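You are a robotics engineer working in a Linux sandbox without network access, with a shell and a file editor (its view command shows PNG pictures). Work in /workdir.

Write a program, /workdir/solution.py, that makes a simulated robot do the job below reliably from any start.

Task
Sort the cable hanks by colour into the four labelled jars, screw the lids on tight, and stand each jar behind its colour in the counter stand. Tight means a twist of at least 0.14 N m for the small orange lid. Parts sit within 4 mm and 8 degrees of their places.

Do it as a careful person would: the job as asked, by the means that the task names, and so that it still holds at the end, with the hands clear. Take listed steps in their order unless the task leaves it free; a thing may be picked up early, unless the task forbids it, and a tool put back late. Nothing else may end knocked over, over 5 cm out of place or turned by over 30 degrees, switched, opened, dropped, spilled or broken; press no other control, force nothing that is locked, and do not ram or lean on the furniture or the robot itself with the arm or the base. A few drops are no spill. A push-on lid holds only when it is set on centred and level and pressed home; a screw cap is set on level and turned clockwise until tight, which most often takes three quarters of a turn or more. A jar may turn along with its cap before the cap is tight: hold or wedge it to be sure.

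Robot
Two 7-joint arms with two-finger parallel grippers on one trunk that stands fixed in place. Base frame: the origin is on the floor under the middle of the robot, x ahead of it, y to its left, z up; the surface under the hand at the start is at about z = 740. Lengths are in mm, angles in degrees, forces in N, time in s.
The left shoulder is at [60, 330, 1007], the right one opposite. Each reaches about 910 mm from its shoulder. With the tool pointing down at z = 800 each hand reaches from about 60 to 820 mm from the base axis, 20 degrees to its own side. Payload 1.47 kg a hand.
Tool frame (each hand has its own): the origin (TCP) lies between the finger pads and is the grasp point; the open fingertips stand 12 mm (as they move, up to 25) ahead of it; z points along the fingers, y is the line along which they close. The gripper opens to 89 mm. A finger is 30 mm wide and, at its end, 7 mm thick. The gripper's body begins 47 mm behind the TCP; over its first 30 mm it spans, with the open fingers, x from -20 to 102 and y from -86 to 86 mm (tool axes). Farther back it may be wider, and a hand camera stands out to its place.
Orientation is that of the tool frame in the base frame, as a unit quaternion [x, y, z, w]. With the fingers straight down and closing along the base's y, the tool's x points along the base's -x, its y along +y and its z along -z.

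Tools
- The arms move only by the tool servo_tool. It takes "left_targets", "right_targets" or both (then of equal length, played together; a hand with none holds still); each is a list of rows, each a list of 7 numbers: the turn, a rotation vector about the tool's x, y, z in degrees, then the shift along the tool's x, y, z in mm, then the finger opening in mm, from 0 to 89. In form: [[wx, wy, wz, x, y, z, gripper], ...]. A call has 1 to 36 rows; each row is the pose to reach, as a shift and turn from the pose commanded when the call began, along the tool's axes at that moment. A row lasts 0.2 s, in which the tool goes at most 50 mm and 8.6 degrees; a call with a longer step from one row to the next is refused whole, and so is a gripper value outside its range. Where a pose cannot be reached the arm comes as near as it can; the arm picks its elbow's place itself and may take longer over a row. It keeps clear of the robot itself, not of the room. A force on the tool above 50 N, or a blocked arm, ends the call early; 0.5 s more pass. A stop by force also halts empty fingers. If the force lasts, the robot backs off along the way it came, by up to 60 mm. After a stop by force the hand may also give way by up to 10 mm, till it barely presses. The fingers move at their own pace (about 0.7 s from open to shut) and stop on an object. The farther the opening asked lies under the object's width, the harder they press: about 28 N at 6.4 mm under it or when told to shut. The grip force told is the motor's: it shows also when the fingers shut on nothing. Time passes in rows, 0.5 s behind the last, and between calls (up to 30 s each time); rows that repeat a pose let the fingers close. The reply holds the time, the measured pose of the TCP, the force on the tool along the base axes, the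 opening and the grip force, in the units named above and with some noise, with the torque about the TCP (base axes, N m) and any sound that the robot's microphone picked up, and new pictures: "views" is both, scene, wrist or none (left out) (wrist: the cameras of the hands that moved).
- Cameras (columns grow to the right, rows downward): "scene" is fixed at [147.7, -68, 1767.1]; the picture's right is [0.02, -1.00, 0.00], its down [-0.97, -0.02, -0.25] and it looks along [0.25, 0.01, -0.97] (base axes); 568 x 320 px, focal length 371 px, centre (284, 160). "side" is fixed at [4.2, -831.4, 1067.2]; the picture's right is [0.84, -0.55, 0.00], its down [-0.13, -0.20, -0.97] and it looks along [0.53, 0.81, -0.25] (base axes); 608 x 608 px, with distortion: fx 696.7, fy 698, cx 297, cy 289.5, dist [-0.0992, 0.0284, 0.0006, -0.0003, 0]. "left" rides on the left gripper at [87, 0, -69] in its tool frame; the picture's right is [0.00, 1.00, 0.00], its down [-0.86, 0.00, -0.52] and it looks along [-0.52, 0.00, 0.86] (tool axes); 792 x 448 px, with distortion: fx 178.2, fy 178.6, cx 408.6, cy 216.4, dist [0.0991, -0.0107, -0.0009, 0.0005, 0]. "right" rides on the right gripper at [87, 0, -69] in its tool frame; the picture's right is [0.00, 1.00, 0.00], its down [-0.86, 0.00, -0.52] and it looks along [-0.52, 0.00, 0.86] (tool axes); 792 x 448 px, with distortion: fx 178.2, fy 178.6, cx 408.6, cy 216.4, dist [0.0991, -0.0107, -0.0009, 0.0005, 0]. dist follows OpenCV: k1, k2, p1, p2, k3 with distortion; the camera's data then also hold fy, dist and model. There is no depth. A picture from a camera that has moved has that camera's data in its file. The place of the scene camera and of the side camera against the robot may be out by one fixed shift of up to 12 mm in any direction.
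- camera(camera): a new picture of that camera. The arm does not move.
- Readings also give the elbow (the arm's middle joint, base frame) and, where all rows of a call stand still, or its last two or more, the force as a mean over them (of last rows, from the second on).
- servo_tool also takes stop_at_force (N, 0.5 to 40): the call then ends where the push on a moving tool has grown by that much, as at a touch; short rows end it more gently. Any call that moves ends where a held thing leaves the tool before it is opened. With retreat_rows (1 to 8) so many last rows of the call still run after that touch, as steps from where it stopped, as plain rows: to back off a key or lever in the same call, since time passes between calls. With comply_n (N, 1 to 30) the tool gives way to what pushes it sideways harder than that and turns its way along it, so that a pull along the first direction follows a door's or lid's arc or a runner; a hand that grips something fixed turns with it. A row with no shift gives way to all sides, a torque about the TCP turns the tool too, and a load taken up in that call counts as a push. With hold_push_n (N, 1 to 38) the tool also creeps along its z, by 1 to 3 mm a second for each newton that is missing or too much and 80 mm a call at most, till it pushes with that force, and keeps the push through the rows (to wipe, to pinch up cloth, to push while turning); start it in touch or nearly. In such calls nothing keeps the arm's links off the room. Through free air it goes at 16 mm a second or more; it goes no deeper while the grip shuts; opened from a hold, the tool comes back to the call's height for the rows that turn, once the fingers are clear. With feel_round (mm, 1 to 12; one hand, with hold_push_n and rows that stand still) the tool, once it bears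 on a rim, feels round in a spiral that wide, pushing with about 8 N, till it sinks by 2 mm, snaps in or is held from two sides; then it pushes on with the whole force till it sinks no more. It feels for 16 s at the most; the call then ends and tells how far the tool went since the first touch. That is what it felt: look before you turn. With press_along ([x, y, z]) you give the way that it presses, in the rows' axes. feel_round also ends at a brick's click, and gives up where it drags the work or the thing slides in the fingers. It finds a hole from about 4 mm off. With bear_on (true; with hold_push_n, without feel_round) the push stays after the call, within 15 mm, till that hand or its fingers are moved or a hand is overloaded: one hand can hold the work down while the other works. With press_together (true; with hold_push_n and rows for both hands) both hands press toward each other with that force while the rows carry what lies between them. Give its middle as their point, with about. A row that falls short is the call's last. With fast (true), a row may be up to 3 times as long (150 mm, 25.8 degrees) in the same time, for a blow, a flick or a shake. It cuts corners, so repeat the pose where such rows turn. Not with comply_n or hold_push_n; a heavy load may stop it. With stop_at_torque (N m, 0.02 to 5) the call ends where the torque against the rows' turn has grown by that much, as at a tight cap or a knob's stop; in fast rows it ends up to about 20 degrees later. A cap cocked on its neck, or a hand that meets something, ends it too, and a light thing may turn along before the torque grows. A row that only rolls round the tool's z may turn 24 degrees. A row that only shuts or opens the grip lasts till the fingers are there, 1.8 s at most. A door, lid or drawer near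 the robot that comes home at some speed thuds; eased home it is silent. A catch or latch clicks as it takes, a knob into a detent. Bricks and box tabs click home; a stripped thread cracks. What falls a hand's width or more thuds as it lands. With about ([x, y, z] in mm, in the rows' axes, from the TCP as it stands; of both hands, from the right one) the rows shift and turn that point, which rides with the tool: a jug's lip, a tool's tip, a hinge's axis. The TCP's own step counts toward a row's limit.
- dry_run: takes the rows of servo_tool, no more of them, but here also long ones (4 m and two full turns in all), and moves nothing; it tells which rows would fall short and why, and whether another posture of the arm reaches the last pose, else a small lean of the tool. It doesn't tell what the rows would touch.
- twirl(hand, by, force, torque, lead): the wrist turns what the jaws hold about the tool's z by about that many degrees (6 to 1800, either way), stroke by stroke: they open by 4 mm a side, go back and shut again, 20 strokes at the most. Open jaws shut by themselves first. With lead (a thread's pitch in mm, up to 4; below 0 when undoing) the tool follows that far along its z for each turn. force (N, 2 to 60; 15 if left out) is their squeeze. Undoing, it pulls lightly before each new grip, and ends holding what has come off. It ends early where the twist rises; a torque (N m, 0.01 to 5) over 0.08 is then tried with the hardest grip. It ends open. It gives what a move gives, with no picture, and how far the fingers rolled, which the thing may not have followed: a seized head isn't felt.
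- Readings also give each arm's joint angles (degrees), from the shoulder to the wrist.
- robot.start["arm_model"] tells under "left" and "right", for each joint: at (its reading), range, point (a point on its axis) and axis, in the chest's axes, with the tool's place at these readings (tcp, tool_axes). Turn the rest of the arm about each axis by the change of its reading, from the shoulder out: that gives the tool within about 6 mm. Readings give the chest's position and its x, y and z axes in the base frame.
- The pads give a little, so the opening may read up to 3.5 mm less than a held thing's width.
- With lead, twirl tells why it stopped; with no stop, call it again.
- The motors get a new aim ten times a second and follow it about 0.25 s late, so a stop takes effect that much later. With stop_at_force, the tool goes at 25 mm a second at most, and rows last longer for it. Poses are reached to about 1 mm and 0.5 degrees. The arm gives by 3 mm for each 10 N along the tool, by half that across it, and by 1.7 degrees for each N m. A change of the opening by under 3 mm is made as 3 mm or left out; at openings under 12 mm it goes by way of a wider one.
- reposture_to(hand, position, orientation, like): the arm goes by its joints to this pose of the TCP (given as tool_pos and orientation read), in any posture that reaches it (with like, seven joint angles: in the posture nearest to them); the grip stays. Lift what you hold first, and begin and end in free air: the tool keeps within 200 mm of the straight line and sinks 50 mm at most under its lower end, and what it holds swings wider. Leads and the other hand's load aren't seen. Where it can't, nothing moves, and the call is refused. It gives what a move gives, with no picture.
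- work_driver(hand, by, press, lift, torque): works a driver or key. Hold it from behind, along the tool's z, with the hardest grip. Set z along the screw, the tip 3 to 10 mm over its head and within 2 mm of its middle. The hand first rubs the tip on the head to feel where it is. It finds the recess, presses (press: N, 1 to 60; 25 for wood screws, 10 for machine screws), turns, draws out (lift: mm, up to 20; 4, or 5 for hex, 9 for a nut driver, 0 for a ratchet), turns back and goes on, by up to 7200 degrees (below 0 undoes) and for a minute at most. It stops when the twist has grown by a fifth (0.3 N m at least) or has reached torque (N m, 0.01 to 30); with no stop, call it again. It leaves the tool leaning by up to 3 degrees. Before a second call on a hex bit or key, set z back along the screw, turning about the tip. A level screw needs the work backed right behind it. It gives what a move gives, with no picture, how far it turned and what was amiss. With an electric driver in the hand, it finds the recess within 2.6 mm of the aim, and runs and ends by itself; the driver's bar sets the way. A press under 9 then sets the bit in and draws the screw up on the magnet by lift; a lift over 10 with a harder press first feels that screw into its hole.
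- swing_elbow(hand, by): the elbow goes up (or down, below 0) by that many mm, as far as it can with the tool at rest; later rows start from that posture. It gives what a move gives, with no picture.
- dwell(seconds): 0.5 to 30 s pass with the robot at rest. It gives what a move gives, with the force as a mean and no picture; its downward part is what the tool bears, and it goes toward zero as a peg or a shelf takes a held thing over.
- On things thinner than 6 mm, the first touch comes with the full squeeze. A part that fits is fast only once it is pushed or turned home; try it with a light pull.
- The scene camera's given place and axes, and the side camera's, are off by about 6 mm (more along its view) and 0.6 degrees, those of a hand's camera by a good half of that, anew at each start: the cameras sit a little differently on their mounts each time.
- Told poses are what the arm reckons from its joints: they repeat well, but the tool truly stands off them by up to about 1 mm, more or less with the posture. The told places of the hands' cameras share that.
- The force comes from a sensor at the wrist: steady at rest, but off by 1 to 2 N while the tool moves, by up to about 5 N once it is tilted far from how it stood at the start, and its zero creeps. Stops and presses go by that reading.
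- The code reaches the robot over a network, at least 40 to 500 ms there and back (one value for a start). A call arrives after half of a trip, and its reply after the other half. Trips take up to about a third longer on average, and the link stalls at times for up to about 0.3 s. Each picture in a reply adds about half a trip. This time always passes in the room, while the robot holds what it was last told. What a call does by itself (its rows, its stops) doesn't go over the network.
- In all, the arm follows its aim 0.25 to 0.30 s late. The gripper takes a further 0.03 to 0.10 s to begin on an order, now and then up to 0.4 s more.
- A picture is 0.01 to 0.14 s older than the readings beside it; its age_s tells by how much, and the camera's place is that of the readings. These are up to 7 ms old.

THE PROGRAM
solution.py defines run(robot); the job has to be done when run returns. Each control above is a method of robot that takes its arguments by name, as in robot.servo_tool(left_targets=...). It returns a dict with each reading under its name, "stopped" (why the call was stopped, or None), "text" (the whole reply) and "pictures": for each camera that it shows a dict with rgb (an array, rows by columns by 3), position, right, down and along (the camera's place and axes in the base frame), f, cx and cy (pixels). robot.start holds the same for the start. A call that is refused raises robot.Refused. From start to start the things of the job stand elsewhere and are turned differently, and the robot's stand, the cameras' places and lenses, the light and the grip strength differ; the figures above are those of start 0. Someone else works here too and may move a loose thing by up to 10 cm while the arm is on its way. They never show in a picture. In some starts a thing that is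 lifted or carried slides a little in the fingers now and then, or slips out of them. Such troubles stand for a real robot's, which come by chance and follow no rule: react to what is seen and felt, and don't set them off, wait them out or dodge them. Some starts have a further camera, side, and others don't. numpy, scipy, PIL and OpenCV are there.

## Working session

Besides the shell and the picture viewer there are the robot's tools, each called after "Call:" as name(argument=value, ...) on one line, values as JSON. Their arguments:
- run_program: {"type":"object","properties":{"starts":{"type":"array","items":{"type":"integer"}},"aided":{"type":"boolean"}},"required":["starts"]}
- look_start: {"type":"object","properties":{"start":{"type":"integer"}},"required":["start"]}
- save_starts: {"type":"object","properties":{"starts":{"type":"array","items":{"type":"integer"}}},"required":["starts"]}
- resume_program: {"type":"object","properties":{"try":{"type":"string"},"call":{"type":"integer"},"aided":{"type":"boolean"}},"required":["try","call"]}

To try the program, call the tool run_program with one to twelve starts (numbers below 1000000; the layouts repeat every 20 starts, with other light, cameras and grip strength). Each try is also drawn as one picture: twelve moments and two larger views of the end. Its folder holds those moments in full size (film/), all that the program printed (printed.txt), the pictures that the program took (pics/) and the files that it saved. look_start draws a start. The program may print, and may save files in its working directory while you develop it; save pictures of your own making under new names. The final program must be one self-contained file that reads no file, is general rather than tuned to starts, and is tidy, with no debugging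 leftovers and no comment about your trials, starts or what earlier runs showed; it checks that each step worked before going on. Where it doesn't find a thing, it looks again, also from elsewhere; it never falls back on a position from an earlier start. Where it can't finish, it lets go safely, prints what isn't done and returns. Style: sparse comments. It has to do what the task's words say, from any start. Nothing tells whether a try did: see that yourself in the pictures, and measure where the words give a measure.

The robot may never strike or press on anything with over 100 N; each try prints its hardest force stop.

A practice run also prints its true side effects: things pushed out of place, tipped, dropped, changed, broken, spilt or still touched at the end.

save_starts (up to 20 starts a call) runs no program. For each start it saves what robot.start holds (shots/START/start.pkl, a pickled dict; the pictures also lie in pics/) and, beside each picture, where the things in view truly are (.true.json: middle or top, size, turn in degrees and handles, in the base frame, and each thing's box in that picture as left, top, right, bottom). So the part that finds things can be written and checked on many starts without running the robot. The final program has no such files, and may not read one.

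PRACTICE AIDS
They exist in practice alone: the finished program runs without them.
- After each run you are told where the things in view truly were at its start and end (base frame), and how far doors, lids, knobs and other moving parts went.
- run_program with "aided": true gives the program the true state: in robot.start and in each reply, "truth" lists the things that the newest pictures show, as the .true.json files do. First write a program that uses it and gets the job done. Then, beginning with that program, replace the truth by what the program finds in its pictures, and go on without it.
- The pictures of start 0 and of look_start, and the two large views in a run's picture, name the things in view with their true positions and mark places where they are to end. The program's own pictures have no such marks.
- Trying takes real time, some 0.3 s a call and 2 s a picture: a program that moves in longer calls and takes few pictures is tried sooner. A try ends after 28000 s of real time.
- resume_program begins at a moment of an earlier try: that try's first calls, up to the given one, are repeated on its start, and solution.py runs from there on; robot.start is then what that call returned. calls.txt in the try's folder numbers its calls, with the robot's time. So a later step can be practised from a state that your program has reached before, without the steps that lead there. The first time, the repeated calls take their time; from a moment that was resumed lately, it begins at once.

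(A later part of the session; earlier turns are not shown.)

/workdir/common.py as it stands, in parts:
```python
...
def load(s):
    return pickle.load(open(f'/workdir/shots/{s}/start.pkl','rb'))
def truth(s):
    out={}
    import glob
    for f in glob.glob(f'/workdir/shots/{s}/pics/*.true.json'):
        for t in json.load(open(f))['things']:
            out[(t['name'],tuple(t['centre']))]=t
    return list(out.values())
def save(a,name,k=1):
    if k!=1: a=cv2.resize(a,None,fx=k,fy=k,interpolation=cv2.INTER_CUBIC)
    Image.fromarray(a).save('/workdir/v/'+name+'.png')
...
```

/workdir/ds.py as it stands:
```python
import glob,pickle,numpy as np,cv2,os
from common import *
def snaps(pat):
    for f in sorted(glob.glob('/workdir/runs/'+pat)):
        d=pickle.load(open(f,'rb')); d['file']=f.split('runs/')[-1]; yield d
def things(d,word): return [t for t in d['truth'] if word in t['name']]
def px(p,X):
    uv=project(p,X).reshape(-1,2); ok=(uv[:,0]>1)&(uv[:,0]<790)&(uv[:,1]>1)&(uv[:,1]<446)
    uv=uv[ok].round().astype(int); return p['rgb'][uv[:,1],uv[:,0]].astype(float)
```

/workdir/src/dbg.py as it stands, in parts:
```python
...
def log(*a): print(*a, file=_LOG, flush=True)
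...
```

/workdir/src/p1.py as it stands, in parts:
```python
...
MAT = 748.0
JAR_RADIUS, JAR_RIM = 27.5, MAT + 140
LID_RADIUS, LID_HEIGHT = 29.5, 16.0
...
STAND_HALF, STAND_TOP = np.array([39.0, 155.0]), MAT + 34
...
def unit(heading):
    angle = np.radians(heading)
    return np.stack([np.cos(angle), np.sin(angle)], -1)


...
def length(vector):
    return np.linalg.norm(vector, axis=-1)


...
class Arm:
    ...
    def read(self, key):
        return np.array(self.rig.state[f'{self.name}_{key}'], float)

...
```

View /workdir/v/a.png

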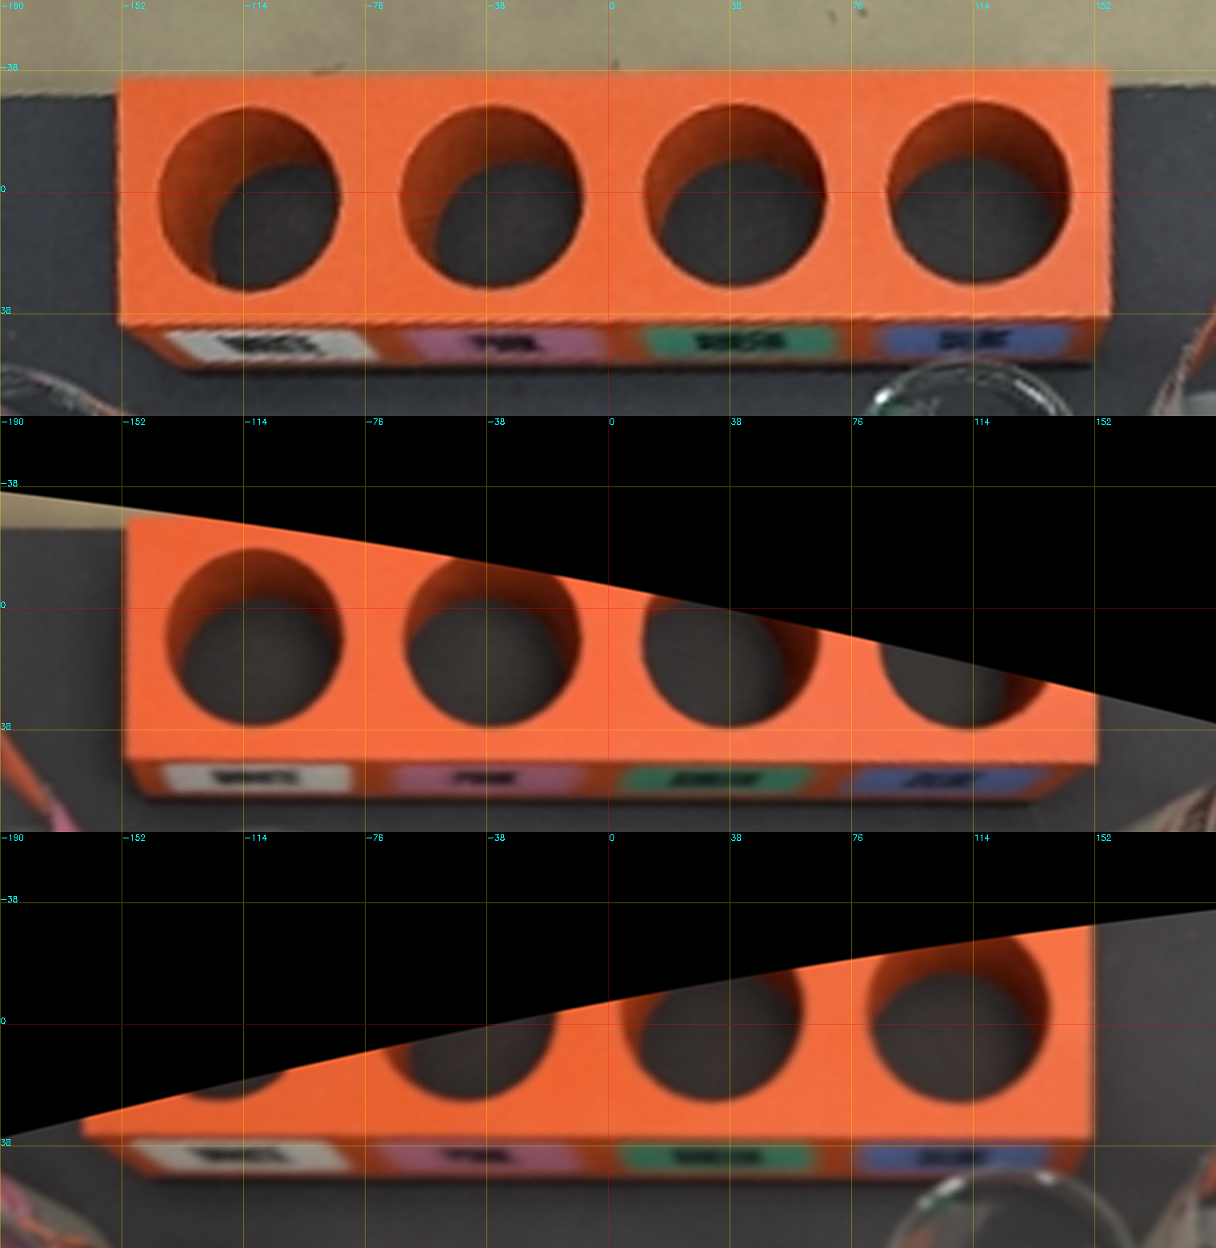

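```bash
cd /workdir && cat > vis.py <<'E'
exec(open('/workdir/src/p1.py').read())
from scipy.ndimage import gaussian_filter1d, maximum_filter
STAND_TOP=MAT+31
HOLE_RADIUS=28.5
HOLE_OFFSETS=np.array([(0,114),(0,38),(0,-38),(0,-114)],float)
def lift(xy,z):
    xy=np.asarray(xy,float)
    return np.stack(np.broadcast_arrays(xy[...,0],xy[...,1],z),-1)
def turned(offsets,angle):
    return offsets@np.array([unit(angle),unit(angle+90)])
class View:
    def __init__(self,picture,mount=np.zeros(6),grey=None):
        self.picture=picture
        self.told=np.array(picture['position'],float),np.array([picture[k] for k in ('right','down','along')],float)
        self.remount(mount)
        self.rgb=picture['rgb'].astype(np.float32)
        self.seen=np.ones(self.rgb.shape[:2],np.float32)
        self.maps()
    def maps(self):
        r,g,b=np.moveaxis(self.rgb,-1,0)
        self.red=np.ascontiguousarray(r)
        self.grey=self.rgb.mean(2)
        self.glow=r-1.1*np.maximum(g,b)-np.maximum(b-g,0)
        self.orange=np.clip((self.glow/(r+30)-.1)/.1,0,1)
    def remount(self,mount):
        position,axes=self.told
        self.position=position+mount[:3]@axes
        self.axes=Rotation.from_rotvec(mount[3:],degrees=True).as_matrix()@axes
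    def project(self,points):
        p=self.picture
        x,y,z=np.moveaxis((points-self.position)@self.axes.T,-1,0)
        x,y=x/np.maximum(z,1e-3),y/np.maximum(z,1e-3)
        k1,k2,p1,p2,k3=p.get('dist',np.zeros(5))
        r=np.minimum(x*x+y*y,6)
        radial=1+r*(k1+r*(k2+r*k3))
        x,y=x*radial+2*p1*x*y+p2*(r+2*x*x),y*radial+2*p2*x*y+p1*(r+2*y*y)
        return np.stack([p['cx']+p['f']*x,p['cy']+p.get('fy',p['f'])*y],-1)
    def sample(self,image,points):
        pixels=self.project(points).astype(np.float32).reshape(-1,points.shape[-2],2)
        values=cv2.remap(image,np.clip(pixels,-9,9999),None,cv2.INTER_LINEAR)
        return values.reshape(points.shape[:-1]+image.shape[2:])
    def pixel_size(self,point):
        return length(point-self.position)/self.picture['f']
def field(x,y,step):
    return np.stack(np.meshgrid(np.arange(*x,step),np.arange(*y,step),indexing='ij'),-1).astype(float)
def find_stand(views):
    cells=field((250,950),(-500,500),4)
    points=lift(cells,STAND_TOP)
    seen=sum(v.sample(v.seen,points) for v in views)
    orange=sum(v.sample(v.orange*v.seen,points) for v in views)/np.maximum(seen,1)
    best=[]
    around=field((-180,181),(-180,181),4)
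    for angle in range(-30,31,3):
        local=turned(around,-angle)
        out=(np.abs(local)-STAND_HALF).max(-1)
        hole=length(local[...,None,:]-HOLE_OFFSETS).min(-1)
        solid,void=(out<0)&(hole>HOLE_RADIUS),(hole<18)|((out>6)&(out<24))
        score=cv2.filter2D(orange,-1,solid/solid.sum()-void/void.sum())
        best.append((score.max(),angle,cells[np.unravel_index(score.argmax(),score.shape)]))
    return max(best,key=lambda b:b[0])
def trace(view,image,points,normals,reach,ridge=False):
    """Offsets along the normals to the steepest fall of the image, and how strong it is."""
    pixel=view.pixel_size(points.mean(0))
    step=pixel/6
    offsets=np.arange(-reach-2*pixel,reach+2*pixel,step)
    probes=points[:,None]+offsets[:,None]*normals[:,None]
    response=-gaussian_filter1d(view.sample(image,probes),3,order=1+ridge)*(36 if ridge else 6)
    response=(response*(view.sample(view.seen,probes).min(1,keepdims=True)>.99))[:,12:-12]
    return offsets[12:-12][response.argmax(1)],response.max(1)
def fit_ring(normals,offsets,weights,tolerance,slack):
    """Shift and growth that best explain radial offsets; and the share of points that agree"""
    A=np.c_[normals[:,:2],np.ones(len(offsets))]
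    fit=np.zeros(3)
    for scale in tolerance*np.array([8,4,2,1.4,1,1]):
        w=weights/(1+((offsets-A@fit)/scale)**2)**2
        fit=np.linalg.solve(A.T*w@A+np.diag([.01,.01,slack]),A.T*w@offsets)
    return fit,np.mean(weights*(np.abs(offsets-A@fit)<1.5*tolerance))
RING=lift(unit(np.arange(0,360,5.)),0)
def fit_hole(view,xy):
    for reach in (9,3):
        centre=lift(xy,STAND_TOP)
        off,st=trace(view,-view.red,centre+HOLE_RADIUS*RING,RING,reach)
        fit,share=fit_ring(RING,off,(st>12)*1.,.4*view.pixel_size(centre),1)
        xy=xy+fit[:2]
    return xy,share,fit[2]
def fit_lid(view,xy,top):
    for reach in (9,3):
        centre=lift(xy,top)
        facing=RING@(view.position-centre)>LID_RADIUS
        points=centre+LID_RADIUS*RING-np.outer(facing,(0,0,LID_HEIGHT))
        off,st=trace(view,view.glow,points,RING,reach)
        fit,share=fit_ring(RING,off,(st>8)*1.,.4*view.pixel_size(centre),1)
        xy=xy+fit[:2]
    return xy,share,fit[2]
def calibrate(views_by_arm,marks,rounds=2):
    """marks: (x,y,z,is lid)"""
    mounts=np.zeros((2,6)); marks=np.array(marks,float)
    for _ in range(rounds):
        sights=[]
        for a,views in enumerate(views_by_arm):
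            for view in views:
                found=[fit_lid(view,m[:2],MAT+LID_HEIGHT) if m[3] else fit_hole(view,m[:2]) for m in marks]
                idx=[i for i,f in enumerate(found) if f[1]>.7]
                if idx: sights.append((a,view,idx,view.project(lift([found[i][0] for i in idx],marks[idx,2]))))
        def errors(x):
            mounts,xy=x[:12].reshape(2,6),x[12:].reshape(-1,2)
            out=[(mounts/(4,4,5,.35,.35,.35)).ravel(),(xy-marks[:,:2]).ravel()/50]
            for a,view,idx,pixels in sights:
                view.remount(mounts[a])
                out.append((view.project(lift(xy[idx],marks[idx,2]))-pixels).ravel()/.3)
            return np.concatenate(out)
        r=least_squares(errors,np.r_[mounts.ravel(),marks[:,:2].ravel()],loss='soft_l1',f_scale=2)
        mounts,marks[:,:2]=r.x[:12].reshape(2,6),r.x[12:].reshape(-1,2)
        for a,views in enumerate(views_by_arm):
            for view in views: view.remount(mounts[a])
    return mounts,marks,r.fun[12+2*len(marks):]*.3
E
cat > s5.py <<'E'
from ds import *
exec(open('vis.py').read())
import time
np.set_printoptions(precision=1,suppress=True,linewidth=200)
def trueC(n):
    T=truth(n%20); return np.mean([t['centre'][:2] for t in T if 'hank' in t['name']],0)+[136,0]
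if __name__=='__main__':
  t0=time.time()
  for n in range(20):
    s=load(n); sc,a,xy=find_stand([View(p) for p in s['pictures'].values()]); print(round(sc,2),a,xy-trueC(n),end='; ')
  print(time.time()-t0)
  M={}
  for r in (200,201,207,212):
    S=list(snaps(f'011_start{r}/0[01]*survey*.pkl')); st=pickle.load(open(f'runs/011_start{r}/start.pkl','rb'))
    V=[[View(d['pic']) for d in S if d['cam']==c]+[View(st['pictures'][c])] for c in ('left','right')]
    C=trueC(r); lids=np.array([t['centre'][:2] for t in truth(r%20) if 'lid' in t['name']])
    marks=[(*l,MAT+12,1) for l in lids]+[(*(C+o),STAND_TOP,0) for o in HOLE_OFFSETS]
    t0=time.time(); m,k,res=calibrate(V,marks,3); M[r]=m
    print(r,m.ravel(),'n',len(res),'rms',res.std().round(2),round(time.time()-t0,1)); print('  ',(k-marks)[:,:2].ravel())
    print('   radii',np.array([[f[2] for f in [fit_lid(v,m[:2],764) if m[3] else fit_hole(v,m[:2]) for m in k]] for v in (V[0][0],V[1][0])]).ravel())
    E=[]
    for d in snaps(f'011_start{r}/*_lid_*.pkl'):
      if d['tag']!='lid': continue
      v=View(d['pic'],m[int(d['cam']=='right')]); tp=np.array(d['state'][d['cam']+'_tool_pos'])
      t=min(things(d,'lid'),key=lambda t:length(t['centre']-tp)); xy,sh,dr=fit_lid(v,np.array(t['centre'][:2]),764)
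      E.append(f"{d['cam'][0]}{xy-t['centre'][:2]} {sh:.2f} {dr:.1f}")
    print('   ',' | '.join(E))
  pickle.dump(M,open('mounts.pkl','wb'))
E
python3 s5.py
```

```text
0.81 0 [-3. -3.]; 0.78 0 [-1. -1.]; 0.72 0 [-9. -5.]; 0.75 0 [-5.  1.]; 0.82 0 [-9. -5.]; 0.61 0 [-5. -1.]; 0.7 0 [-1. -3.]; 0.64 0 [-3. -1.]; 0.82 0 [-3. -3.]; 0.66 0 [5. 3.]; 0.55 0 [-7. -7.]; 0.68 0 [ 1. -1.]; 0.77 0 [-3. -5.]; 0.75 0 [3. 3.]; 0.76 0 [-3.  1.]; 0.7 0 [1. 3.]; 0.64 0 [ 5. -7.]; 0.59 0 [-11.   3.]; 0.69 0 [-3.  5.]; 0.72 0 [-3.  5.]; 2.091280937194824
200 [-1.4 -1.4 -6.7 -0.1 -0.1  0.6 -2.8  1.1  6.  -0.1 -0.1  0.1] n 84 rms 0.2 0.4
   [-0.8 -1.6 -0.5 -1.   0.1 -0.7 -0.  -0.6 -2.1  0.3 -1.7  0.4 -1.4  0.5 -1.1  0.3]
   radii [ 0.2  0.7 -0.4 -0.3 -0.2 -0.2 -0.2 -0.1 -0.2 -0.4  0.1  0.4  0.   0.1  0.1  0.2]
    l[-1.8 -0. ] 1.00 0.0 | l[-2.2 -0.8] 0.99 -0.6 | r[ 0.1 -0.3] 0.81 -0.3 | r[-0.4  0.8] 0.93 -0.6
201 [-1.6 -2.1  5.9  0.5  0.1  0.2  0.1  1.7  0.7  0.4  0.3  0.1] n 74 rms 0.24 0.3
   [ 1.3 -1.9  1.3 -1.2  1.3 -0.8  1.3  0.1 -0.7 -0.9 -0.6 -0.5 -0.4 -0.2 -0.4  0.1]
   radii [-0.   0.2 -0.7 -0.5 -0.1 -0.1 -0.1 -0.1 -0.6 -0.4  0.  -0.2 -0.1  0.1  0.1  0.1]
    
207 [ 4.7  1.7  2.2 -0.1  0.6 -0.1  3.9  2.7  3.2  0.1 -0.1 -0.6] n 82 rms 0.2 0.3
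   [ 2.4 -0.6  1.5 -0.2  0.6 -0.2 -0.2  0.4  1.4 -2.4  0.6 -2.6 -0.3 -2.7 -1.1 -2.4]
   radii [ 0.3  0.5 -0.4 -0.5  0.1 -0.1 -0.  -0.   0.   0.2  0.8  0.9  0.  -0.1 -0.3 -0.1]
    l[-0.9  0.2] 0.99 -0.2 | l[-0.8 -1. ] 0.89 -0.6
212 [ 3.3  2.6 12.8 -0.2  0.3  0.3 -2.5 -0.9 -0.2 -0.   0.  -0.3] n 82 rms 0.18 0.3
   [ 0.2 -1.5  0.5 -1.1  0.8 -0.7  1.  -0.6 -0.6  0.1 -0.4  0.2 -0.2  0.2 -0.1  0. ]
   radii [ 0.2  0.7  0.1 -0.2  0.2 -0.  -0.   0.  -0.3 -0.4  0.2  0.6  0.1  0.1  0.1  0.2]
    r[-0.2 -0.7] 0.85 -0.1 | r[0.5 0.5] 0.94 -0.4 | r[ 0.5 -0.6] 0.83 -0.1 | r[0.4 0.5] 0.86 -0.4 | l[ 0.6 -0.1] 0.82 0.1 | l[0.9 0.6] 0.92 -0.4 | l[-6.5 11. ] 0.03 -0.0 | l[-1.3  0.9] 0.92 -0.5
```

```bash
cd /workdir && cat > s6.py <<'E'
exec(open('s5.py').read().split("if __name__")[0])
M=pickle.load(open('mounts.pkl','rb')); O={}
np.set_printoptions(precision=2)
for r in (200,207,212):
  st=pickle.load(open(f'runs/011_start{r}/start.pkl','rb'))
  print(r,[t['centre'][:2] for t in st['truth'] if 'lid' in t['name']],[t['centre'][:2] for t in truth(r%20) if 'lid' in t['name']])
  C=trueC(r); O[r]=np.zeros((2,6))
  for a,c in enumerate(('left','right')):
    S=[dict(pic=st['pictures'][c],truth=st['truth'],file='start')]+[d for d in snaps(f'011_start{r}/*_{c}.pkl') if d['tag'] in ('survey','put_hank','lid','cap_jar')]
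    sights=[]
    for d in S:
      v=View(d['pic'],M[r][a]); P=[];Q=[]
      for t in things(d,'lid'):
        if t['centre'][2]<760:
          xy,sh,_=fit_lid(v,np.array(t['centre'][:2]),764)
          if sh>.8: P.append([*t['centre'][:2],760]); Q.append([*xy,760])
      for o in HOLE_OFFSETS:
          xy,sh,_=fit_hole(v,C+o)
          if sh>.8: P.append([*(C+o),779]); Q.append([*xy,779])
      if len(P)>1: sights.append((v,np.array(P),v.project(np.array(Q)),d['file'][-22:-4]))
    def err(m):
      out=[]
      for v,P,q,_ in sights: v.remount(m); out.append((v.project(P)-q).ravel())
      return np.concatenate(out)
    x=least_squares(err,M[r][a],loss='soft_l1',f_scale=.3); O[r][a]=x.x
    print(' ',c,x.x,'BA',M[r][a],'rms',x.fun.std().round(2))
    if r==207:
      for v,P,q,f in sights: v.remount(x.x); e=(v.project(P)-q); print('     ',f,len(P),e.mean(0),e.std(0))
pickle.dump(O,open('oracle.pkl','wb'))
E
python3 s6.py
```

```text
200 [[328.0, 70.0], [328.0, -20.0], [316.0, -126.0], [328.0, -200.0]] [[328.0, 70.0], [328.0, -20.0], [316.0, -126.0], [328.0, -200.0]]
  left [-4.31 -2.99 -9.26  0.32 -0.4   0.34] BA [-1.39 -1.44 -6.69 -0.06 -0.05  0.58] rms 0.84
  right [-2.6   1.58  5.44 -0.12  0.03 -0.07] BA [-2.81  1.07  5.96 -0.06 -0.09  0.08] rms 0.49
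207 [[428.0, 20.0], [428.0, -70.0], [428.0, -160.0], [428.0, -250.0]] [[428.0, 20.0], [428.0, -70.0], [428.0, -160.0], [428.0, -250.0]]
  left [ 2.93  4.4   2.08 -0.25  0.39  0.34] BA [ 4.65  1.69  2.23 -0.08  0.63 -0.12] rms 0.81
      s 7 [ 0.05 -1.56] [0.25 0.39]
      07/006_survey_left 8 [-0.12  0.13] [0.35 0.06]
      07/008_survey_left 7 [-0.1  -1.26] [0.36 0.39]
      /084_put_hank_left 5 [-0.34  0.74] [0.89 0.11]
      /098_put_hank_left 3 [ 0.08 -0.02] [0.07 0.25]
      /112_put_hank_left 4 [0.11 0.77] [0.1 0.2]
      /126_put_hank_left 4 [-0.19  0.66] [0.18 0.05]
      rt207/129_lid_left 2 [ 0.49 -2.25] [0.16 0.44]
  right [ 2.99  2.7   2.7   0.17 -0.26 -0.13] BA [ 3.86  2.67  3.24  0.06 -0.09 -0.64] rms 0.33
      s 7 [0.46 0.12] [0.24 0.11]
      7/011_survey_right 4 [ 0.05 -0.14] [0.15 0.14]
      7/013_survey_right 8 [ 0.1 -0.1] [0.13 0.2 ]
      041_put_hank_right 5 [-0.37  0.31] [0.11 0.08]
      055_put_hank_right 6 [-0.44 -0.15] [0.36 0.12]
212 [[428.0, 220.0], [428.0, 130.0], [428.0, 40.0], [428.0, -50.0]] [[428.0, 220.0], [428.0, 130.0], [428.0, 40.0], [428.0, -50.0]]
  left [ 3.57  1.84 12.66  0.02  0.4   0.12] BA [ 3.27  2.62 12.78 -0.16  0.31  0.29] rms 0.55
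  right [-2.57 -1.63 -0.59  0.06  0.08 -0.35] BA [-2.5  -0.91 -0.21 -0.01  0.04 -0.34] rms 0.53
```

```bash
cd /workdir && cat > s7.py <<'E'
exec(open('s5.py').read().split("if __name__")[0])
O=pickle.load(open('oracle.pkl','rb'))
tiles=[]
for r in (200,207,212):
  n=0
  for d in snaps(f'011_start{r}/*.pkl'):
    if 'tag' not in d or d['tag'] not in ('survey','put_hank','jarhold_jar','jarfetch_jar','jarput_hank'): continue
    v=View(d['pic'],O[r][int(d['cam']=='right')])
    J=sorted(things(d,'jar'),key=lambda t:length(t['centre'][:2]-v.position[:2]))
    for t in J[:2 if d['tag']=='survey' else 1]:
      if d['tag'] in('put_hank','jarput_hank') and int(d['file'].split('/')[1][:3])>45 and int(d['file'].split('/')[1][:3])<110: continue
      cells=lift(field((-40,40),(-40,40),.5)+t['centre'][:2],888)
      im=np.clip(v.sample(v.rgb,cells)*1.3,0,255).astype(np.uint8)
      for a in range(0,360,30):
        p=(80+55*unit(a)).round().astype(int); im[p[0],p[1]]=(255,255,0)
      cv2.putText(im,d['file'].split('start')[1][:14],(1,10),0,.35,(0,255,255)); tiles.append(im)
print(len(tiles)); tiles=tiles[:60]
while len(tiles)%10: tiles.append(tiles[0]*0)
save(np.vstack([np.hstack(tiles[i:i+10]) for i in range(0,len(tiles),10)]),'a')
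E
python3 s7.py
```

```text
62
```

View /workdir/v/a.png

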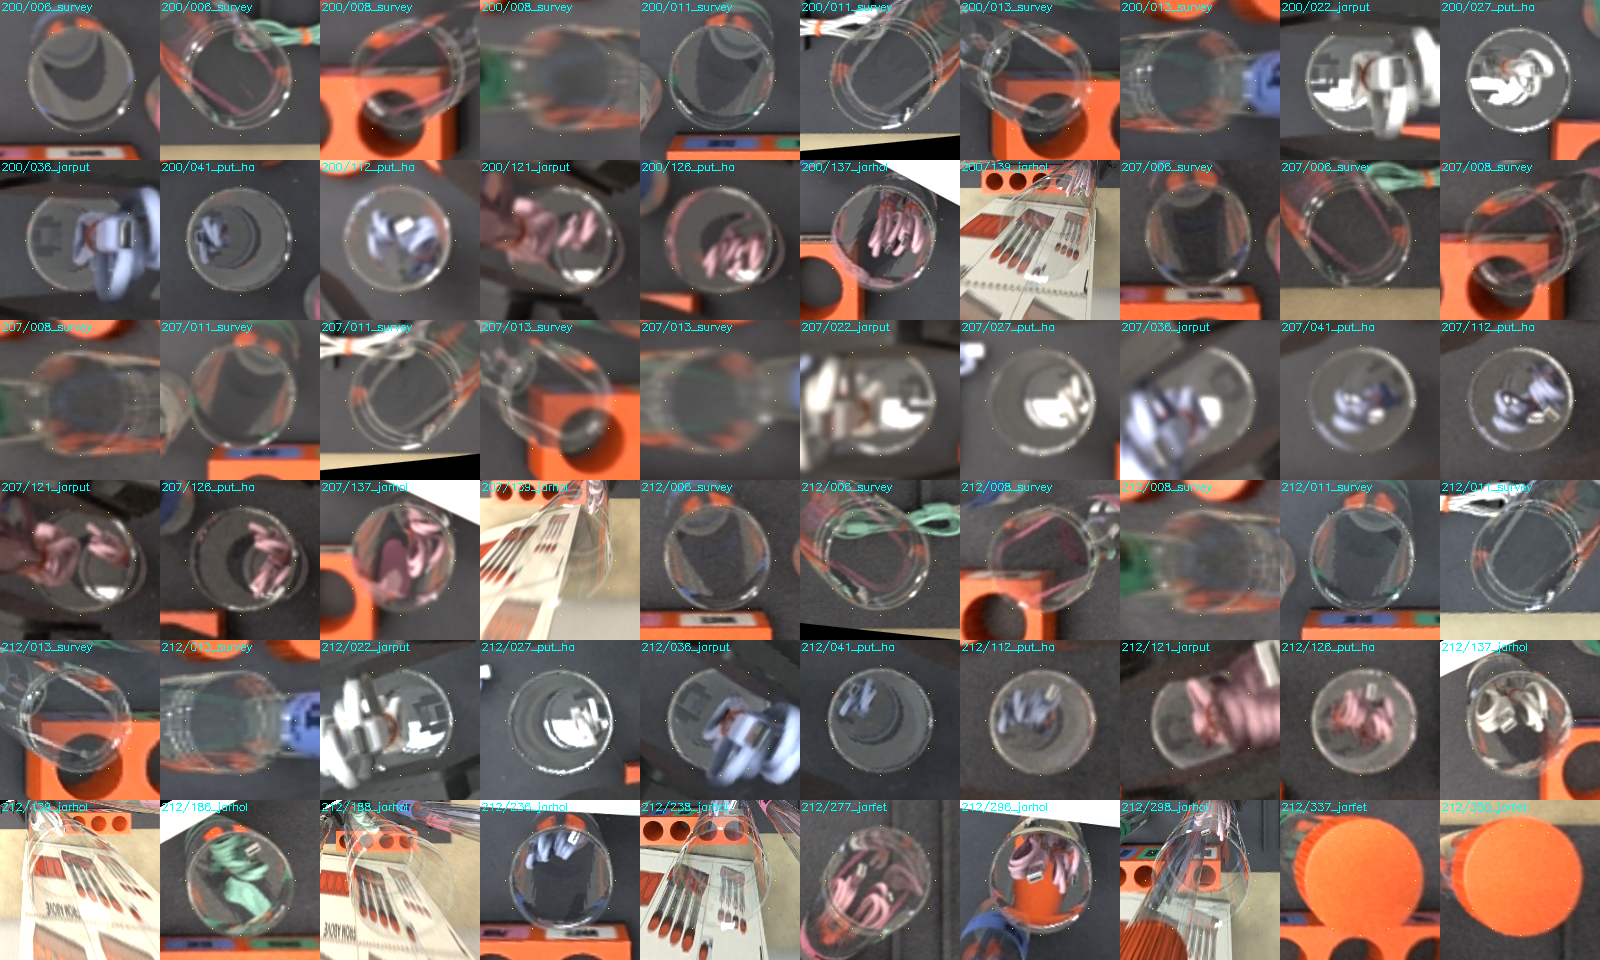

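```bash
cd /workdir && cat >> vis.py <<'E'
RIM_RADIUS=25.3
def ring_map(view,image,cells,z,radii,measure):
    """mean over a ring about each cell of measure(samples at the radii)"""
    step=cells[1,0,0]-cells[0,0,0]
    points=lift(cells,z)
    flat=np.where(view.sample(view.seen,points)>.99,view.sample(image,points),np.nan)
    pad=int(max(radii)/step)+2
    flat=np.pad(flat,pad,constant_values=np.nan)
    h,w=cells.shape[:2]
    total=np.zeros((h,w),np.float32); count=np.zeros((h,w),np.float32)
    ways=unit(np.arange(0,360,7.5))
    for way in ways:
        shifts=np.round(pad+np.outer(radii,way)/step).astype(int)
        value=measure(*(flat[i:i+h,j:j+w] for i,j in shifts))
        total+=np.nan_to_num(value); count+=np.isfinite(value)
    return total/len(ways),count/len(ways)
def rim_map(view,cells,k=(.08,2.6,2.6,1)):
    image=np.log(cv2.GaussianBlur(view.grey,(0,0),.6)+10)
    def measure(a,b,c):
        return (np.clip((b-c)/k[0],-1,1)+k[3]*np.clip((b-a)/k[0],-1,1))/(1+k[3]) if k[3]>=0 else np.clip(np.minimum(b-c,b-a+.03)/k[0],-.3,1)
    return ring_map(view,image,cells,JAR_RIM,(RIM_RADIUS-k[1],RIM_RADIUS,RIM_RADIUS+k[2]),measure)
E
cat > s8.py <<'E'
exec(open('s5.py').read().split("if __name__")[0])
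O=pickle.load(open('oracle.pkl','rb')); O[201]=pickle.load(open('mounts.pkl','rb'))[201]
D=[]
for r in (200,201,207,212):
  for d in snaps(f'011_start{r}/*.pkl'):
    if 'tag' not in d or d['tag'] not in ('survey','put_hank','jarhold_jar','jarfetch_jar','jarput_hank'): continue
    v=View(d['pic'],O[r][int(d['cam']=='right')])
    if v.position[2]<980: continue
    t=min(things(d,'jar'),key=lambda t:length(t['centre'][:2]-v.position[:2]))
    if any(length(np.subtract(l['centre'],t['centre'])[:2])<5 for l in things(d,'lid')): continue
    D.append((d,v,np.array(t['centre'][:2])))
for k in [(.08,2.6,2.6,1),(.08,2.6,2.6,.5),(.08,2.6,2.6,-1),(.04,2.6,2.6,-1),(.15,2.6,2.6,-1),(.08,3.5,3.5,-1),(.08,2,2,-1)]:
  R=[]
  for d,v,c in D:
    cells=field((-130,131),(-130,131),1)+c
    m,n=rim_map(v,cells,k); dist=length(cells-c)
    far=np.min([length(cells-t['centre'][:2]) for t in things(d,'jar')],0)>9
    i=np.unravel_index(np.where(dist<5,m,-1).argmax(),m.shape)
    R.append((np.degrees(np.arctan2(length(c-v.position[:2]),v.position[2]-888)),m[i],m[far].max(),length(cells[i]-c),d['tag']=='jarput_hank'))
  R=np.array(R); print(k)
  for name,s in (('<12',(R[:,0]<12)&(R[:,4]==0)),('hank',R[:,4]==1),('12-25',(R[:,0]>=12)&(R[:,0]<25)),('>25',R[:,0]>=25)):
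    print('  ',name,s.sum(),'true min/med %.2f %.2f false med/max %.2f %.2f margin min %.2f err med/max %.1f %.1f'%(R[s,1].min(),np.median(R[s,1]),np.median(R[s,2]),R[s,2].max(),(R[s,1]-R[s,2]).min(),np.median(R[s,3]),R[s,3].max()))
E
time python3 s8.py
```

```text
(0.08, 2.6, 2.6, 1)
   <12 32 true min/med 0.53 0.77 false med/max 0.29 0.33 margin min 0.24 err med/max 1.0 2.2
   hank 32 true min/med 0.14 0.36 false med/max 0.31 0.41 margin min -0.21 err med/max 1.4 4.1
   12-25 29 true min/med 0.43 0.71 false med/max 0.32 0.41 margin min 0.18 err med/max 2.8 4.2
   >25 30 true min/med 0.37 0.50 false med/max 0.36 0.48 margin min -0.01 err med/max 1.4 4.5
(0.08, 2.6, 2.6, 0.5)
   <12 32 true min/med 0.69 0.84 false med/max 0.33 0.38 margin min 0.32 err med/max 1.0 2.2
   hank 32 true min/med 0.23 0.45 false med/max 0.37 0.47 margin min -0.16 err med/max 1.4 4.1
   12-25 29 true min/med 0.52 0.77 false med/max 0.37 0.47 margin min 0.15 err med/max 2.8 4.2
   >25 30 true min/med 0.29 0.53 false med/max 0.37 0.48 margin min -0.03 err med/max 2.2 4.5
(0.08, 2.6, 2.6, -1)
   <12 32 true min/med 0.42 0.75 false med/max 0.23 0.30 margin min 0.18 err med/max 1.0 2.2
   hank 32 true min/med 0.10 0.29 false med/max 0.23 0.34 margin min -0.16 err med/max 1.4 4.5
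   12-25 29 true min/med 0.36 0.64 false med/max 0.27 0.39 margin min 0.16 err med/max 2.8 4.2
   >25 30 true min/med 0.17 0.39 false med/max 0.27 0.33 margin min -0.06 err med/max 2.2 4.5
(0.04, 2.6, 2.6, -1)
   <12 32 true min/med 0.45 0.80 false med/max 0.33 0.42 margin min 0.08 err med/max 1.4 2.2
   hank 32 true min/med 0.13 0.33 false med/max 0.33 0.42 margin min -0.23 err med/max 1.4 4.5
   12-25 29 true min/med 0.43 0.69 false med/max 0.35 0.44 margin min 0.12 err med/max 2.8 4.2
   >25 30 true min/med 0.22 0.43 false med/max 0.36 0.45 margin min -0.12 err med/max 2.2 4.5
(0.15, 2.6, 2.6, -1)
   <12 32 true min/med 0.32 0.65 false med/max 0.15 0.24 margin min 0.16 err med/max 1.0 2.2
   hank 32 true min/med 0.07 0.24 false med/max 0.17 0.26 margin min -0.12 err med/max 1.4 4.5
   12-25 29 true min/med 0.26 0.55 false med/max 0.20 0.28 margin min 0.13 err med/max 2.8 4.2
   >25 30 true min/med 0.10 0.32 false med/max 0.20 0.24 margin min -0.10 err med/max 2.2 4.5
(0.08, 3.5, 3.5, -1)
   <12 32 true min/med 0.20 0.73 false med/max 0.28 0.36 margin min -0.02 err med/max 1.4 2.2
   hank 32 true min/med 0.10 0.31 false med/max 0.29 0.39 margin min -0.24 err med/max 1.4 4.1
   12-25 29 true min/med 0.42 0.64 false med/max 0.34 0.43 margin min 0.10 err med/max 3.2 4.2
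   >25 30 true min/med 0.26 0.46 false med/max 0.36 0.44 margin min -0.01 err med/max 2.8 4.5
(0.08, 2, 2, -1)
   <12 32 true min/med 0.40 0.71 false med/max 0.19 0.24 margin min 0.19 err med/max 1.0 2.2
   hank 32 true min/med 0.06 0.25 false med/max 0.19 0.27 margin min -0.14 err med/max 1.4 4.1
   12-25 29 true min/med 0.29 0.60 false med/max 0.25 0.39 margin min 0.12 err med/max 2.8 4.2
   >25 30 true min/med 0.23 0.37 false med/max 0.23 0.33 margin min -0.02 err med/max 1.4 4.5
real	0m21.164s
user	0m19.427s
sys	0m1.876s
```

```bash
cd /workdir && cat > s9.py <<'E'
exec(open('s8.py').read().split("for k in")[0])
rs=np.arange(22,31,.5); zs=np.arange(892,862,-1.)
out=[]
for lo,hi in ((0,12),(12,25),(25,60)):
  acc=[]
  for d,v,c in D:
    ang=np.degrees(np.arctan2(length(c-v.position[:2]),v.position[2]-888))
    if not lo<=ang<hi or d['tag']=='jarput_hank': continue
    im=np.log(v.grey+10)
    def ring(r): return v.sample(im,lift(c,zs)[:,None,None]+r[None,:,None,None]*RING)
    b=ring(rs); acc.append(np.clip(np.minimum(b-ring(rs+2),b-ring(rs-2)+.03)/.08,-.3,1).mean(-1))
  out.append(np.mean(acc,0))
print('   ',' '.join('%2d'%r if r%1==0 else '  ' for r in rs[2:14]))
for i,z in enumerate(zs[:24]): print(int(z),' | '.join(' '.join('%2d'%(100*x) for x in o[i,2:14]) for o in out))
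E
time python3 s9.py
```

```text
    23    24    25    26    27    28   
892  3 17 31 39 42 28 12 -6 -20 -23 -21 -17 |  7  6  3  0  1  2  2  1 -1  0  1  1 |  2  1  0 -2 -2 -2 -3 -2 -1  0 -3 -7
891  1 14 29 39 43 33 16 -3 -19 -23 -23 -18 |  7  6  5  4  2  4  3  1  0  0  0  0 |  9  5  1  0  0 -2 -1  2  0 -2 -8 -9
890  0 11 26 38 43 36 20  1 -17 -23 -23 -20 |  8  6  5  6  5  5  4  2  3  0  0  0 | 13 13  7  3  0  0  4  3 -2 -8 -10 -7
889 -1  8 23 35 43 39 23  5 -13 -22 -24 -21 |  6  6  7  8  8  9  5  4  4  1  0 -2 | 12 18 20 15 10  9  5 -2 -11 -13 -9 -4
888 -2  6 21 33 43 40 27  9 -10 -20 -23 -22 |  5  6  8 11 10 11  8  5  5  1  0 -4 | -3 13 25 29 30 20  4 -9 -16 -13 -7  0
887 -3  4 17 31 41 42 30 13 -6 -18 -23 -23 |  3  7  8 12 14 12 12  9  6  3 -1 -5 | -13 -3 21 40 45 31  5 -9 -14 -12 -5  0
886 -4  3 15 29 39 43 33 16 -1 -16 -21 -22 |  0  6  9 12 15 14 16 12  8  3  0 -6 | -13 -5 11 31 42 33 17  0 -6 -5 -3 -1
885 -4  1 13 27 37 42 35 19  1 -13 -20 -22 | -2  3  9 14 14 17 19 17 10  4 -1 -7 | -6  2 10 14 22 24 22 17  7  4  2 -2
884 -4  0 11 25 35 42 36 21  4 -10 -18 -21 | -3  0  7 15 15 20 22 20 15  4 -2 -7 |  7  8  5  3  6 12 20 25 22 17  7 -3
883 -5  0  9 22 33 41 36 24  7 -7 -15 -19 | -4  0  4 13 17 22 25 24 19  7 -3 -10 | 15 13  4  0 -1  6 18 25 28 24 11  0
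882 -5  0  7 19 31 40 37 26  9 -4 -12 -17 | -4 -2  2  9 17 23 28 29 22 10 -3 -11 | 11 11  7  1  2  8 14 25 28 18 11  0
881 -5 -1  6 17 29 39 37 28 11 -2 -10 -15 | -4 -2  1  6 15 23 29 32 25 13 -2 -11 |  3  3  1  2  8 14 22 26 22 13  4 -4
880 -4 -1  5 15 26 37 37 28 14  0 -8 -12 | -5 -3 -1  5 13 21 31 33 28 16  0 -12 |  0 -4 -4  0 10 21 30 31 18  5 -4 -7
879 -5 -1  3 13 22 35 37 29 17  1 -6 -10 | -5 -4 -3  4 12 20 30 34 29 17  1 -11 |  0 -5 -8 -3  9 24 34 31 17  1 -10 -11
878 -4 -1  3 11 20 32 36 30 18  3 -4 -9 | -5 -4 -3  1 12 19 28 33 28 17  3 -8 |  0 -2 -7 -2 10 23 29 24 12  1 -5 -11
877 -4 -1  2  9 19 31 34 30 19  4 -3 -7 | -4 -4 -3  1 10 20 25 31 26 16  6 -5 |  0 -4 -2  3 12 20 21 11  4  0 -3 -4
876 -4 -1  2  8 17 28 32 30 20  6 -1 -6 | -3 -4 -2  2 10 19 24 26 21 14  7 -1 |  0  0  0  6 16 17 11  2 -1 -3 -2  0
875 -4  0  2  8 15 27 31 29 21  7  0 -4 | -2 -4 -2  3 12 18 22 22 14 12  7  0 |  1  3  8 11 12  9  5  0 -6 -5 -2  1
874 -4  0  2  8 14 24 30 27 21  9  1 -2 | -1 -2 -1  6 14 19 19 18 10  6  7  0 |  4  8 11 10  9  5  0 -1 -4 -6 -4  0
873 -4  0  2  7 14 22 28 27 20 10  2 -2 |  0 -1  0  9 17 19 17 10  7  4  2  1 |  6  9  9  8  6  3  0 -3 -5 -4 -4 -3
872 -5  0  2  7 14 21 26 26 19 10  4 -1 |  2  0  1 11 20 20 15  6  2  2  1  0 |  8  6  4  5  3  2  0 -2 -5 -6 -3 -3
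871 -7  0  3  6 14 20 25 25 18  9  5  0 |  3  3  5 15 22 21 12  4 -1  0  0 -1 |  6  4  1  2  2  1  1 -1 -3 -4 -5 -6
870 -8 -1  3  6 14 20 24 23 17  9  5  1 |  2  5  9 18 23 21 11  2 -2 -3 -2 -1 |  5  3  1  0  0  1  2  0 -1 -1 -4 -7
869 -9 -2  2  7 13 19 24 22 17  8  4  2 |  0  4 13 21 24 20 10  1 -3 -4 -3 -3 |  4  2  0 -1 -1  0  2  2  1  0 -3 -7
real	0m2.454s
user	0m1.715s
sys	0m0.935s
```

```bash
cd /workdir && cat >> vis.py <<'E'
def fit_circle(view,image,centre,radius,depth=0.0,spread=(.01,.01),floor=8,reaches=(9,4,2.5),tol=.4,grow=.15):
    """Fits the outline of an upright cylinder whose top is near the centre."""
    centre,frame=np.array(centre,float),np.eye(3)
    total=np.zeros(6)
    stiff=np.array([.02,.02,1/spread[0],1/spread[1],1/spread[1],1/grow])**2
    for reach in reaches:
        axis,normals=frame[2],RING@frame
        near=normals@(view.position-centre)>radius
        arms=radius*normals-depth*np.outer(near,axis)
        offsets,strength=trace(view,image,centre+arms,normals,reach)
        rays=centre+arms-view.position
        seen=normals-np.outer((normals*rays).sum(1)/(rays@axis),axis)
        rows=np.c_[seen,np.radians(np.cross(arms,seen))[:,:2],np.ones(len(seen))]
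        noise=tol*view.pixel_size(centre)*length(seen)
        step=np.zeros(6); total[5]=0
        for slack in (8,4,2,1.4,1,1):
            weights=(strength>floor)/(1+((offsets-rows@step)/noise/slack)**2)**2/noise**2/8
            step=np.linalg.solve(rows.T*weights@rows+np.diag(stiff),rows.T*weights@offsets-stiff*total)
        total+=step
        centre=centre+step[:3]
        frame=Rotation.from_rotvec([*step[3:5],0],degrees=True).apply(frame)
    share=np.mean((strength>floor)&(np.abs(offsets-rows@step)<1.5*noise))
    return centre,frame[2],share,step[5]
def rim_map2(view,cells,k):
    image=np.log(cv2.GaussianBlur(view.grey,(0,0),.6)+10)
    def measure(a,b,c): return np.clip(np.minimum(b-c,b-a+k[2])/k[0],-.3,1)
    return sum(w*ring_map(view,image,cells,z,(r-k[1],r,r+k[1]),measure)[0] for r,z,w in ((24.9,887,k[3]),(26.3,880.5,1-k[3])))
E
cat > s10.py <<'E'
exec(open('s8.py').read().split("for k in")[0])
for k in [(.08,2.2,.03,.5),(.08,2.2,.06,.5),(.08,2.2,.03,.3),(.12,2.2,.06,.5)]:
  R=[]
  for d,v,c in D:
    cells=field((-130,131),(-130,131),1)+c
    m=cv2.GaussianBlur(rim_map2(v,cells,k),(0,0),.7); dist=length(cells-c)
    far=np.min([length(cells-t['centre'][:2]) for t in things(d,'jar')],0)>9
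    i=np.unravel_index(np.where(dist<5,m,-1).argmax(),m.shape)
    R.append((np.degrees(np.arctan2(length(c-v.position[:2]),v.position[2]-888)),m[i],m[far].max(),length(cells[i]-c),d['tag']=='jarput_hank'))
  R=np.array(R); print(k)
  for name,s in (('<12',(R[:,0]<12)&(R[:,4]==0)),('hank',R[:,4]==1),('12-25',(R[:,0]>=12)&(R[:,0]<25)),('>25',R[:,0]>=25)):
    print('  ',name,s.sum(),'true min/med %.2f %.2f false med/max %.2f %.2f margin min %.2f err med/max %.1f %.1f'%(R[s,1].min(),np.median(R[s,1]),np.median(R[s,2]),R[s,2].max(),(R[s,1]-R[s,2]).min(),np.median(R[s,3]),R[s,3].max()))
for r in (200,207,212):
  for d in snaps(f'011_start{r}/*.pkl'):
    if d.get('tag') not in ('set_lid','stand_jar','lid'): continue
    tp=np.array(d['state'][d['cam']+'_tool_pos']); L=things(d,'lid')
    t=min(L,key=lambda t:length(t['centre']-tp)); top=np.array(t['centre'])+(0,0,8)
    v=View(d['pic'],O[r][int(d['cam']=='right')])
    if length(top-tp)>60 or v.position[2]-top[2]<40: continue
    c,ax,sh,g=fit_circle(v,v.glow,top+(2,-2,2),LID_RADIUS,16,(5,4))
    Rm=Rotation.from_quat(d['state'][d['cam']+'_orientation']).as_matrix()
    print(d['file'][9:-4].ljust(26),'true',(top-tp)@Rm,t['tilt'],'err',(c-top)@Rm,'axis',np.degrees(ax@Rm)[:2],round(sh,2),round(g,2))
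E
time python3 s10.py
```

```text
(0.08, 2.2, 0.03, 0.5)
   <12 32 true min/med 0.21 0.47 false med/max 0.11 0.12 margin min 0.09 err med/max 1.2 3.2
   hank 32 true min/med -0.02 0.13 false med/max 0.10 0.17 margin min -0.16 err med/max 1.4 4.5
   12-25 29 true min/med 0.20 0.34 false med/max 0.11 0.15 margin min 0.13 err med/max 2.2 3.0
   >25 30 true min/med 0.12 0.27 false med/max 0.11 0.13 margin min 0.01 err med/max 1.0 4.5
(0.08, 2.2, 0.06, 0.5)
   <12 32 true min/med 0.28 0.54 false med/max 0.17 0.21 margin min 0.09 err med/max 1.2 3.2
   hank 32 true min/med 0.03 0.19 false med/max 0.17 0.22 margin min -0.18 err med/max 1.4 4.5
   12-25 29 true min/med 0.27 0.38 false med/max 0.17 0.22 margin min 0.08 err med/max 2.2 3.0
   >25 30 true min/med 0.20 0.31 false med/max 0.17 0.23 margin min 0.06 err med/max 1.0 4.5
(0.08, 2.2, 0.03, 0.3)
   <12 32 true min/med 0.21 0.48 false med/max 0.11 0.13 margin min 0.09 err med/max 1.4 3.2
   hank 32 true min/med -0.00 0.13 false med/max 0.11 0.18 margin min -0.15 err med/max 1.4 4.5
   12-25 29 true min/med 0.20 0.37 false med/max 0.13 0.15 margin min 0.12 err med/max 1.4 3.2
   >25 30 true min/med 0.10 0.28 false med/max 0.12 0.15 margin min -0.00 err med/max 1.0 4.5
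(0.12, 2.2, 0.06, 0.5)
   <12 32 true min/med 0.23 0.49 false med/max 0.12 0.15 margin min 0.10 err med/max 1.2 3.2
   hank 32 true min/med 0.00 0.15 false med/max 0.12 0.18 margin min -0.15 err med/max 1.4 4.5
   12-25 29 true min/med 0.22 0.35 false med/max 0.13 0.16 margin min 0.09 err med/max 2.2 3.0
   >25 30 true min/med 0.14 0.27 false med/max 0.13 0.15 margin min 0.04 err med/max 1.0 4.5
200/131_lid_left           true [ 0.6 -0.2 42.7] 0 err [ 1.4 -0.  -0. ] axis [-0.5 -0.3] 0.99 -0.0
200/143_set_lid_left       true [ 0.8 -0.3  6. ] 1 err [ 0.1 -0.5  0.6] axis [ 0.5 -0.6] 0.72 -0.01
200/180_lid_right          true [-0.3 -0.6 41.7] 0 err [-0.6 -0.   1.3] axis [ 0.1 -0.2] 0.96 -0.01
207/131_lid_left           true [-0.1 -0.7 41.7] 0 err [-3.   0.2  0.8] axis [-0.4  0.9] 0.96 -0.01
207/143_set_lid_left       true [ 0.4 -0.1  6.1] 0 err [-2.8  1.6  1.3] axis [-0.7  1.2] 0.82 -0.01
212/131_lid_right          true [-0.1 -0.6 42.6] 0 err [ 0.2 -0.   1.5] axis [0.1 0.1] 0.96 -0.01
212/143_set_lid_right      true [-1.   0.   5.5] 2 err [-0.8  0.3  2.6] axis [-1.6  0.2] 0.89 -0.01
212/180_lid_right          true [-0.4 -1.  42.1] 0 err [-0.   0.2  0.9] axis [-1.3 -0.3] 0.96 -0.01
212/192_set_lid_right      true [-1.1  0.   6.7] 0 err [-0.4  0.1  2.1] axis [0.1 0.1] 0.88 -0.01
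212/230_lid_left           true [-0.   0.3 42.2] 0 err [-0.7  1.1  1.4] axis [-0.4 -0.3] 0.92 -0.01
212/242_set_lid_left       true [-0.2 -0.5  2.3] 1 err [-0.9  1.8  2.1] axis [2.  0.4] 0.86 -0.01
212/290_lid_left           true [-0.4  0.  42.7] 0 err [-0.3  1.5  1.3] axis [-0.7  0.2] 0.97 -0.01
212/302_set_lid_left       true [ 0.9 -0.4  6. ] 0 err [-2.   1.7  2.3] axis [ 1.4 -0.4] 0.75 -0.01
212/342_stand_jar_left     true [-0.2  0.1 -6.4] 1 err [-1.5  1.3  1.4] axis [-0.2 -0.7] 0.72 -0.01
212/355_stand_jar_left     true [ 0.1  0.3 -6.2] 0 err [-1.1  2.2  2.3] axis [-0.7  0.2] 0.67 -0.01
212/374_stand_jar_right    true [ 1.8  0.7 -5.3] 0 err [ 0.  -0.2  1.2] axis [14.1  0.6] 0.54 -0.01
212/388_stand_jar_left     true [ 2.   0.5 -5.5] 0 err [-1.4  1.5  2.6] axis [15.4  0.3] 0.82 -0.01
real	0m20.211s
user	0m18.979s
sys	0m1.420s
```

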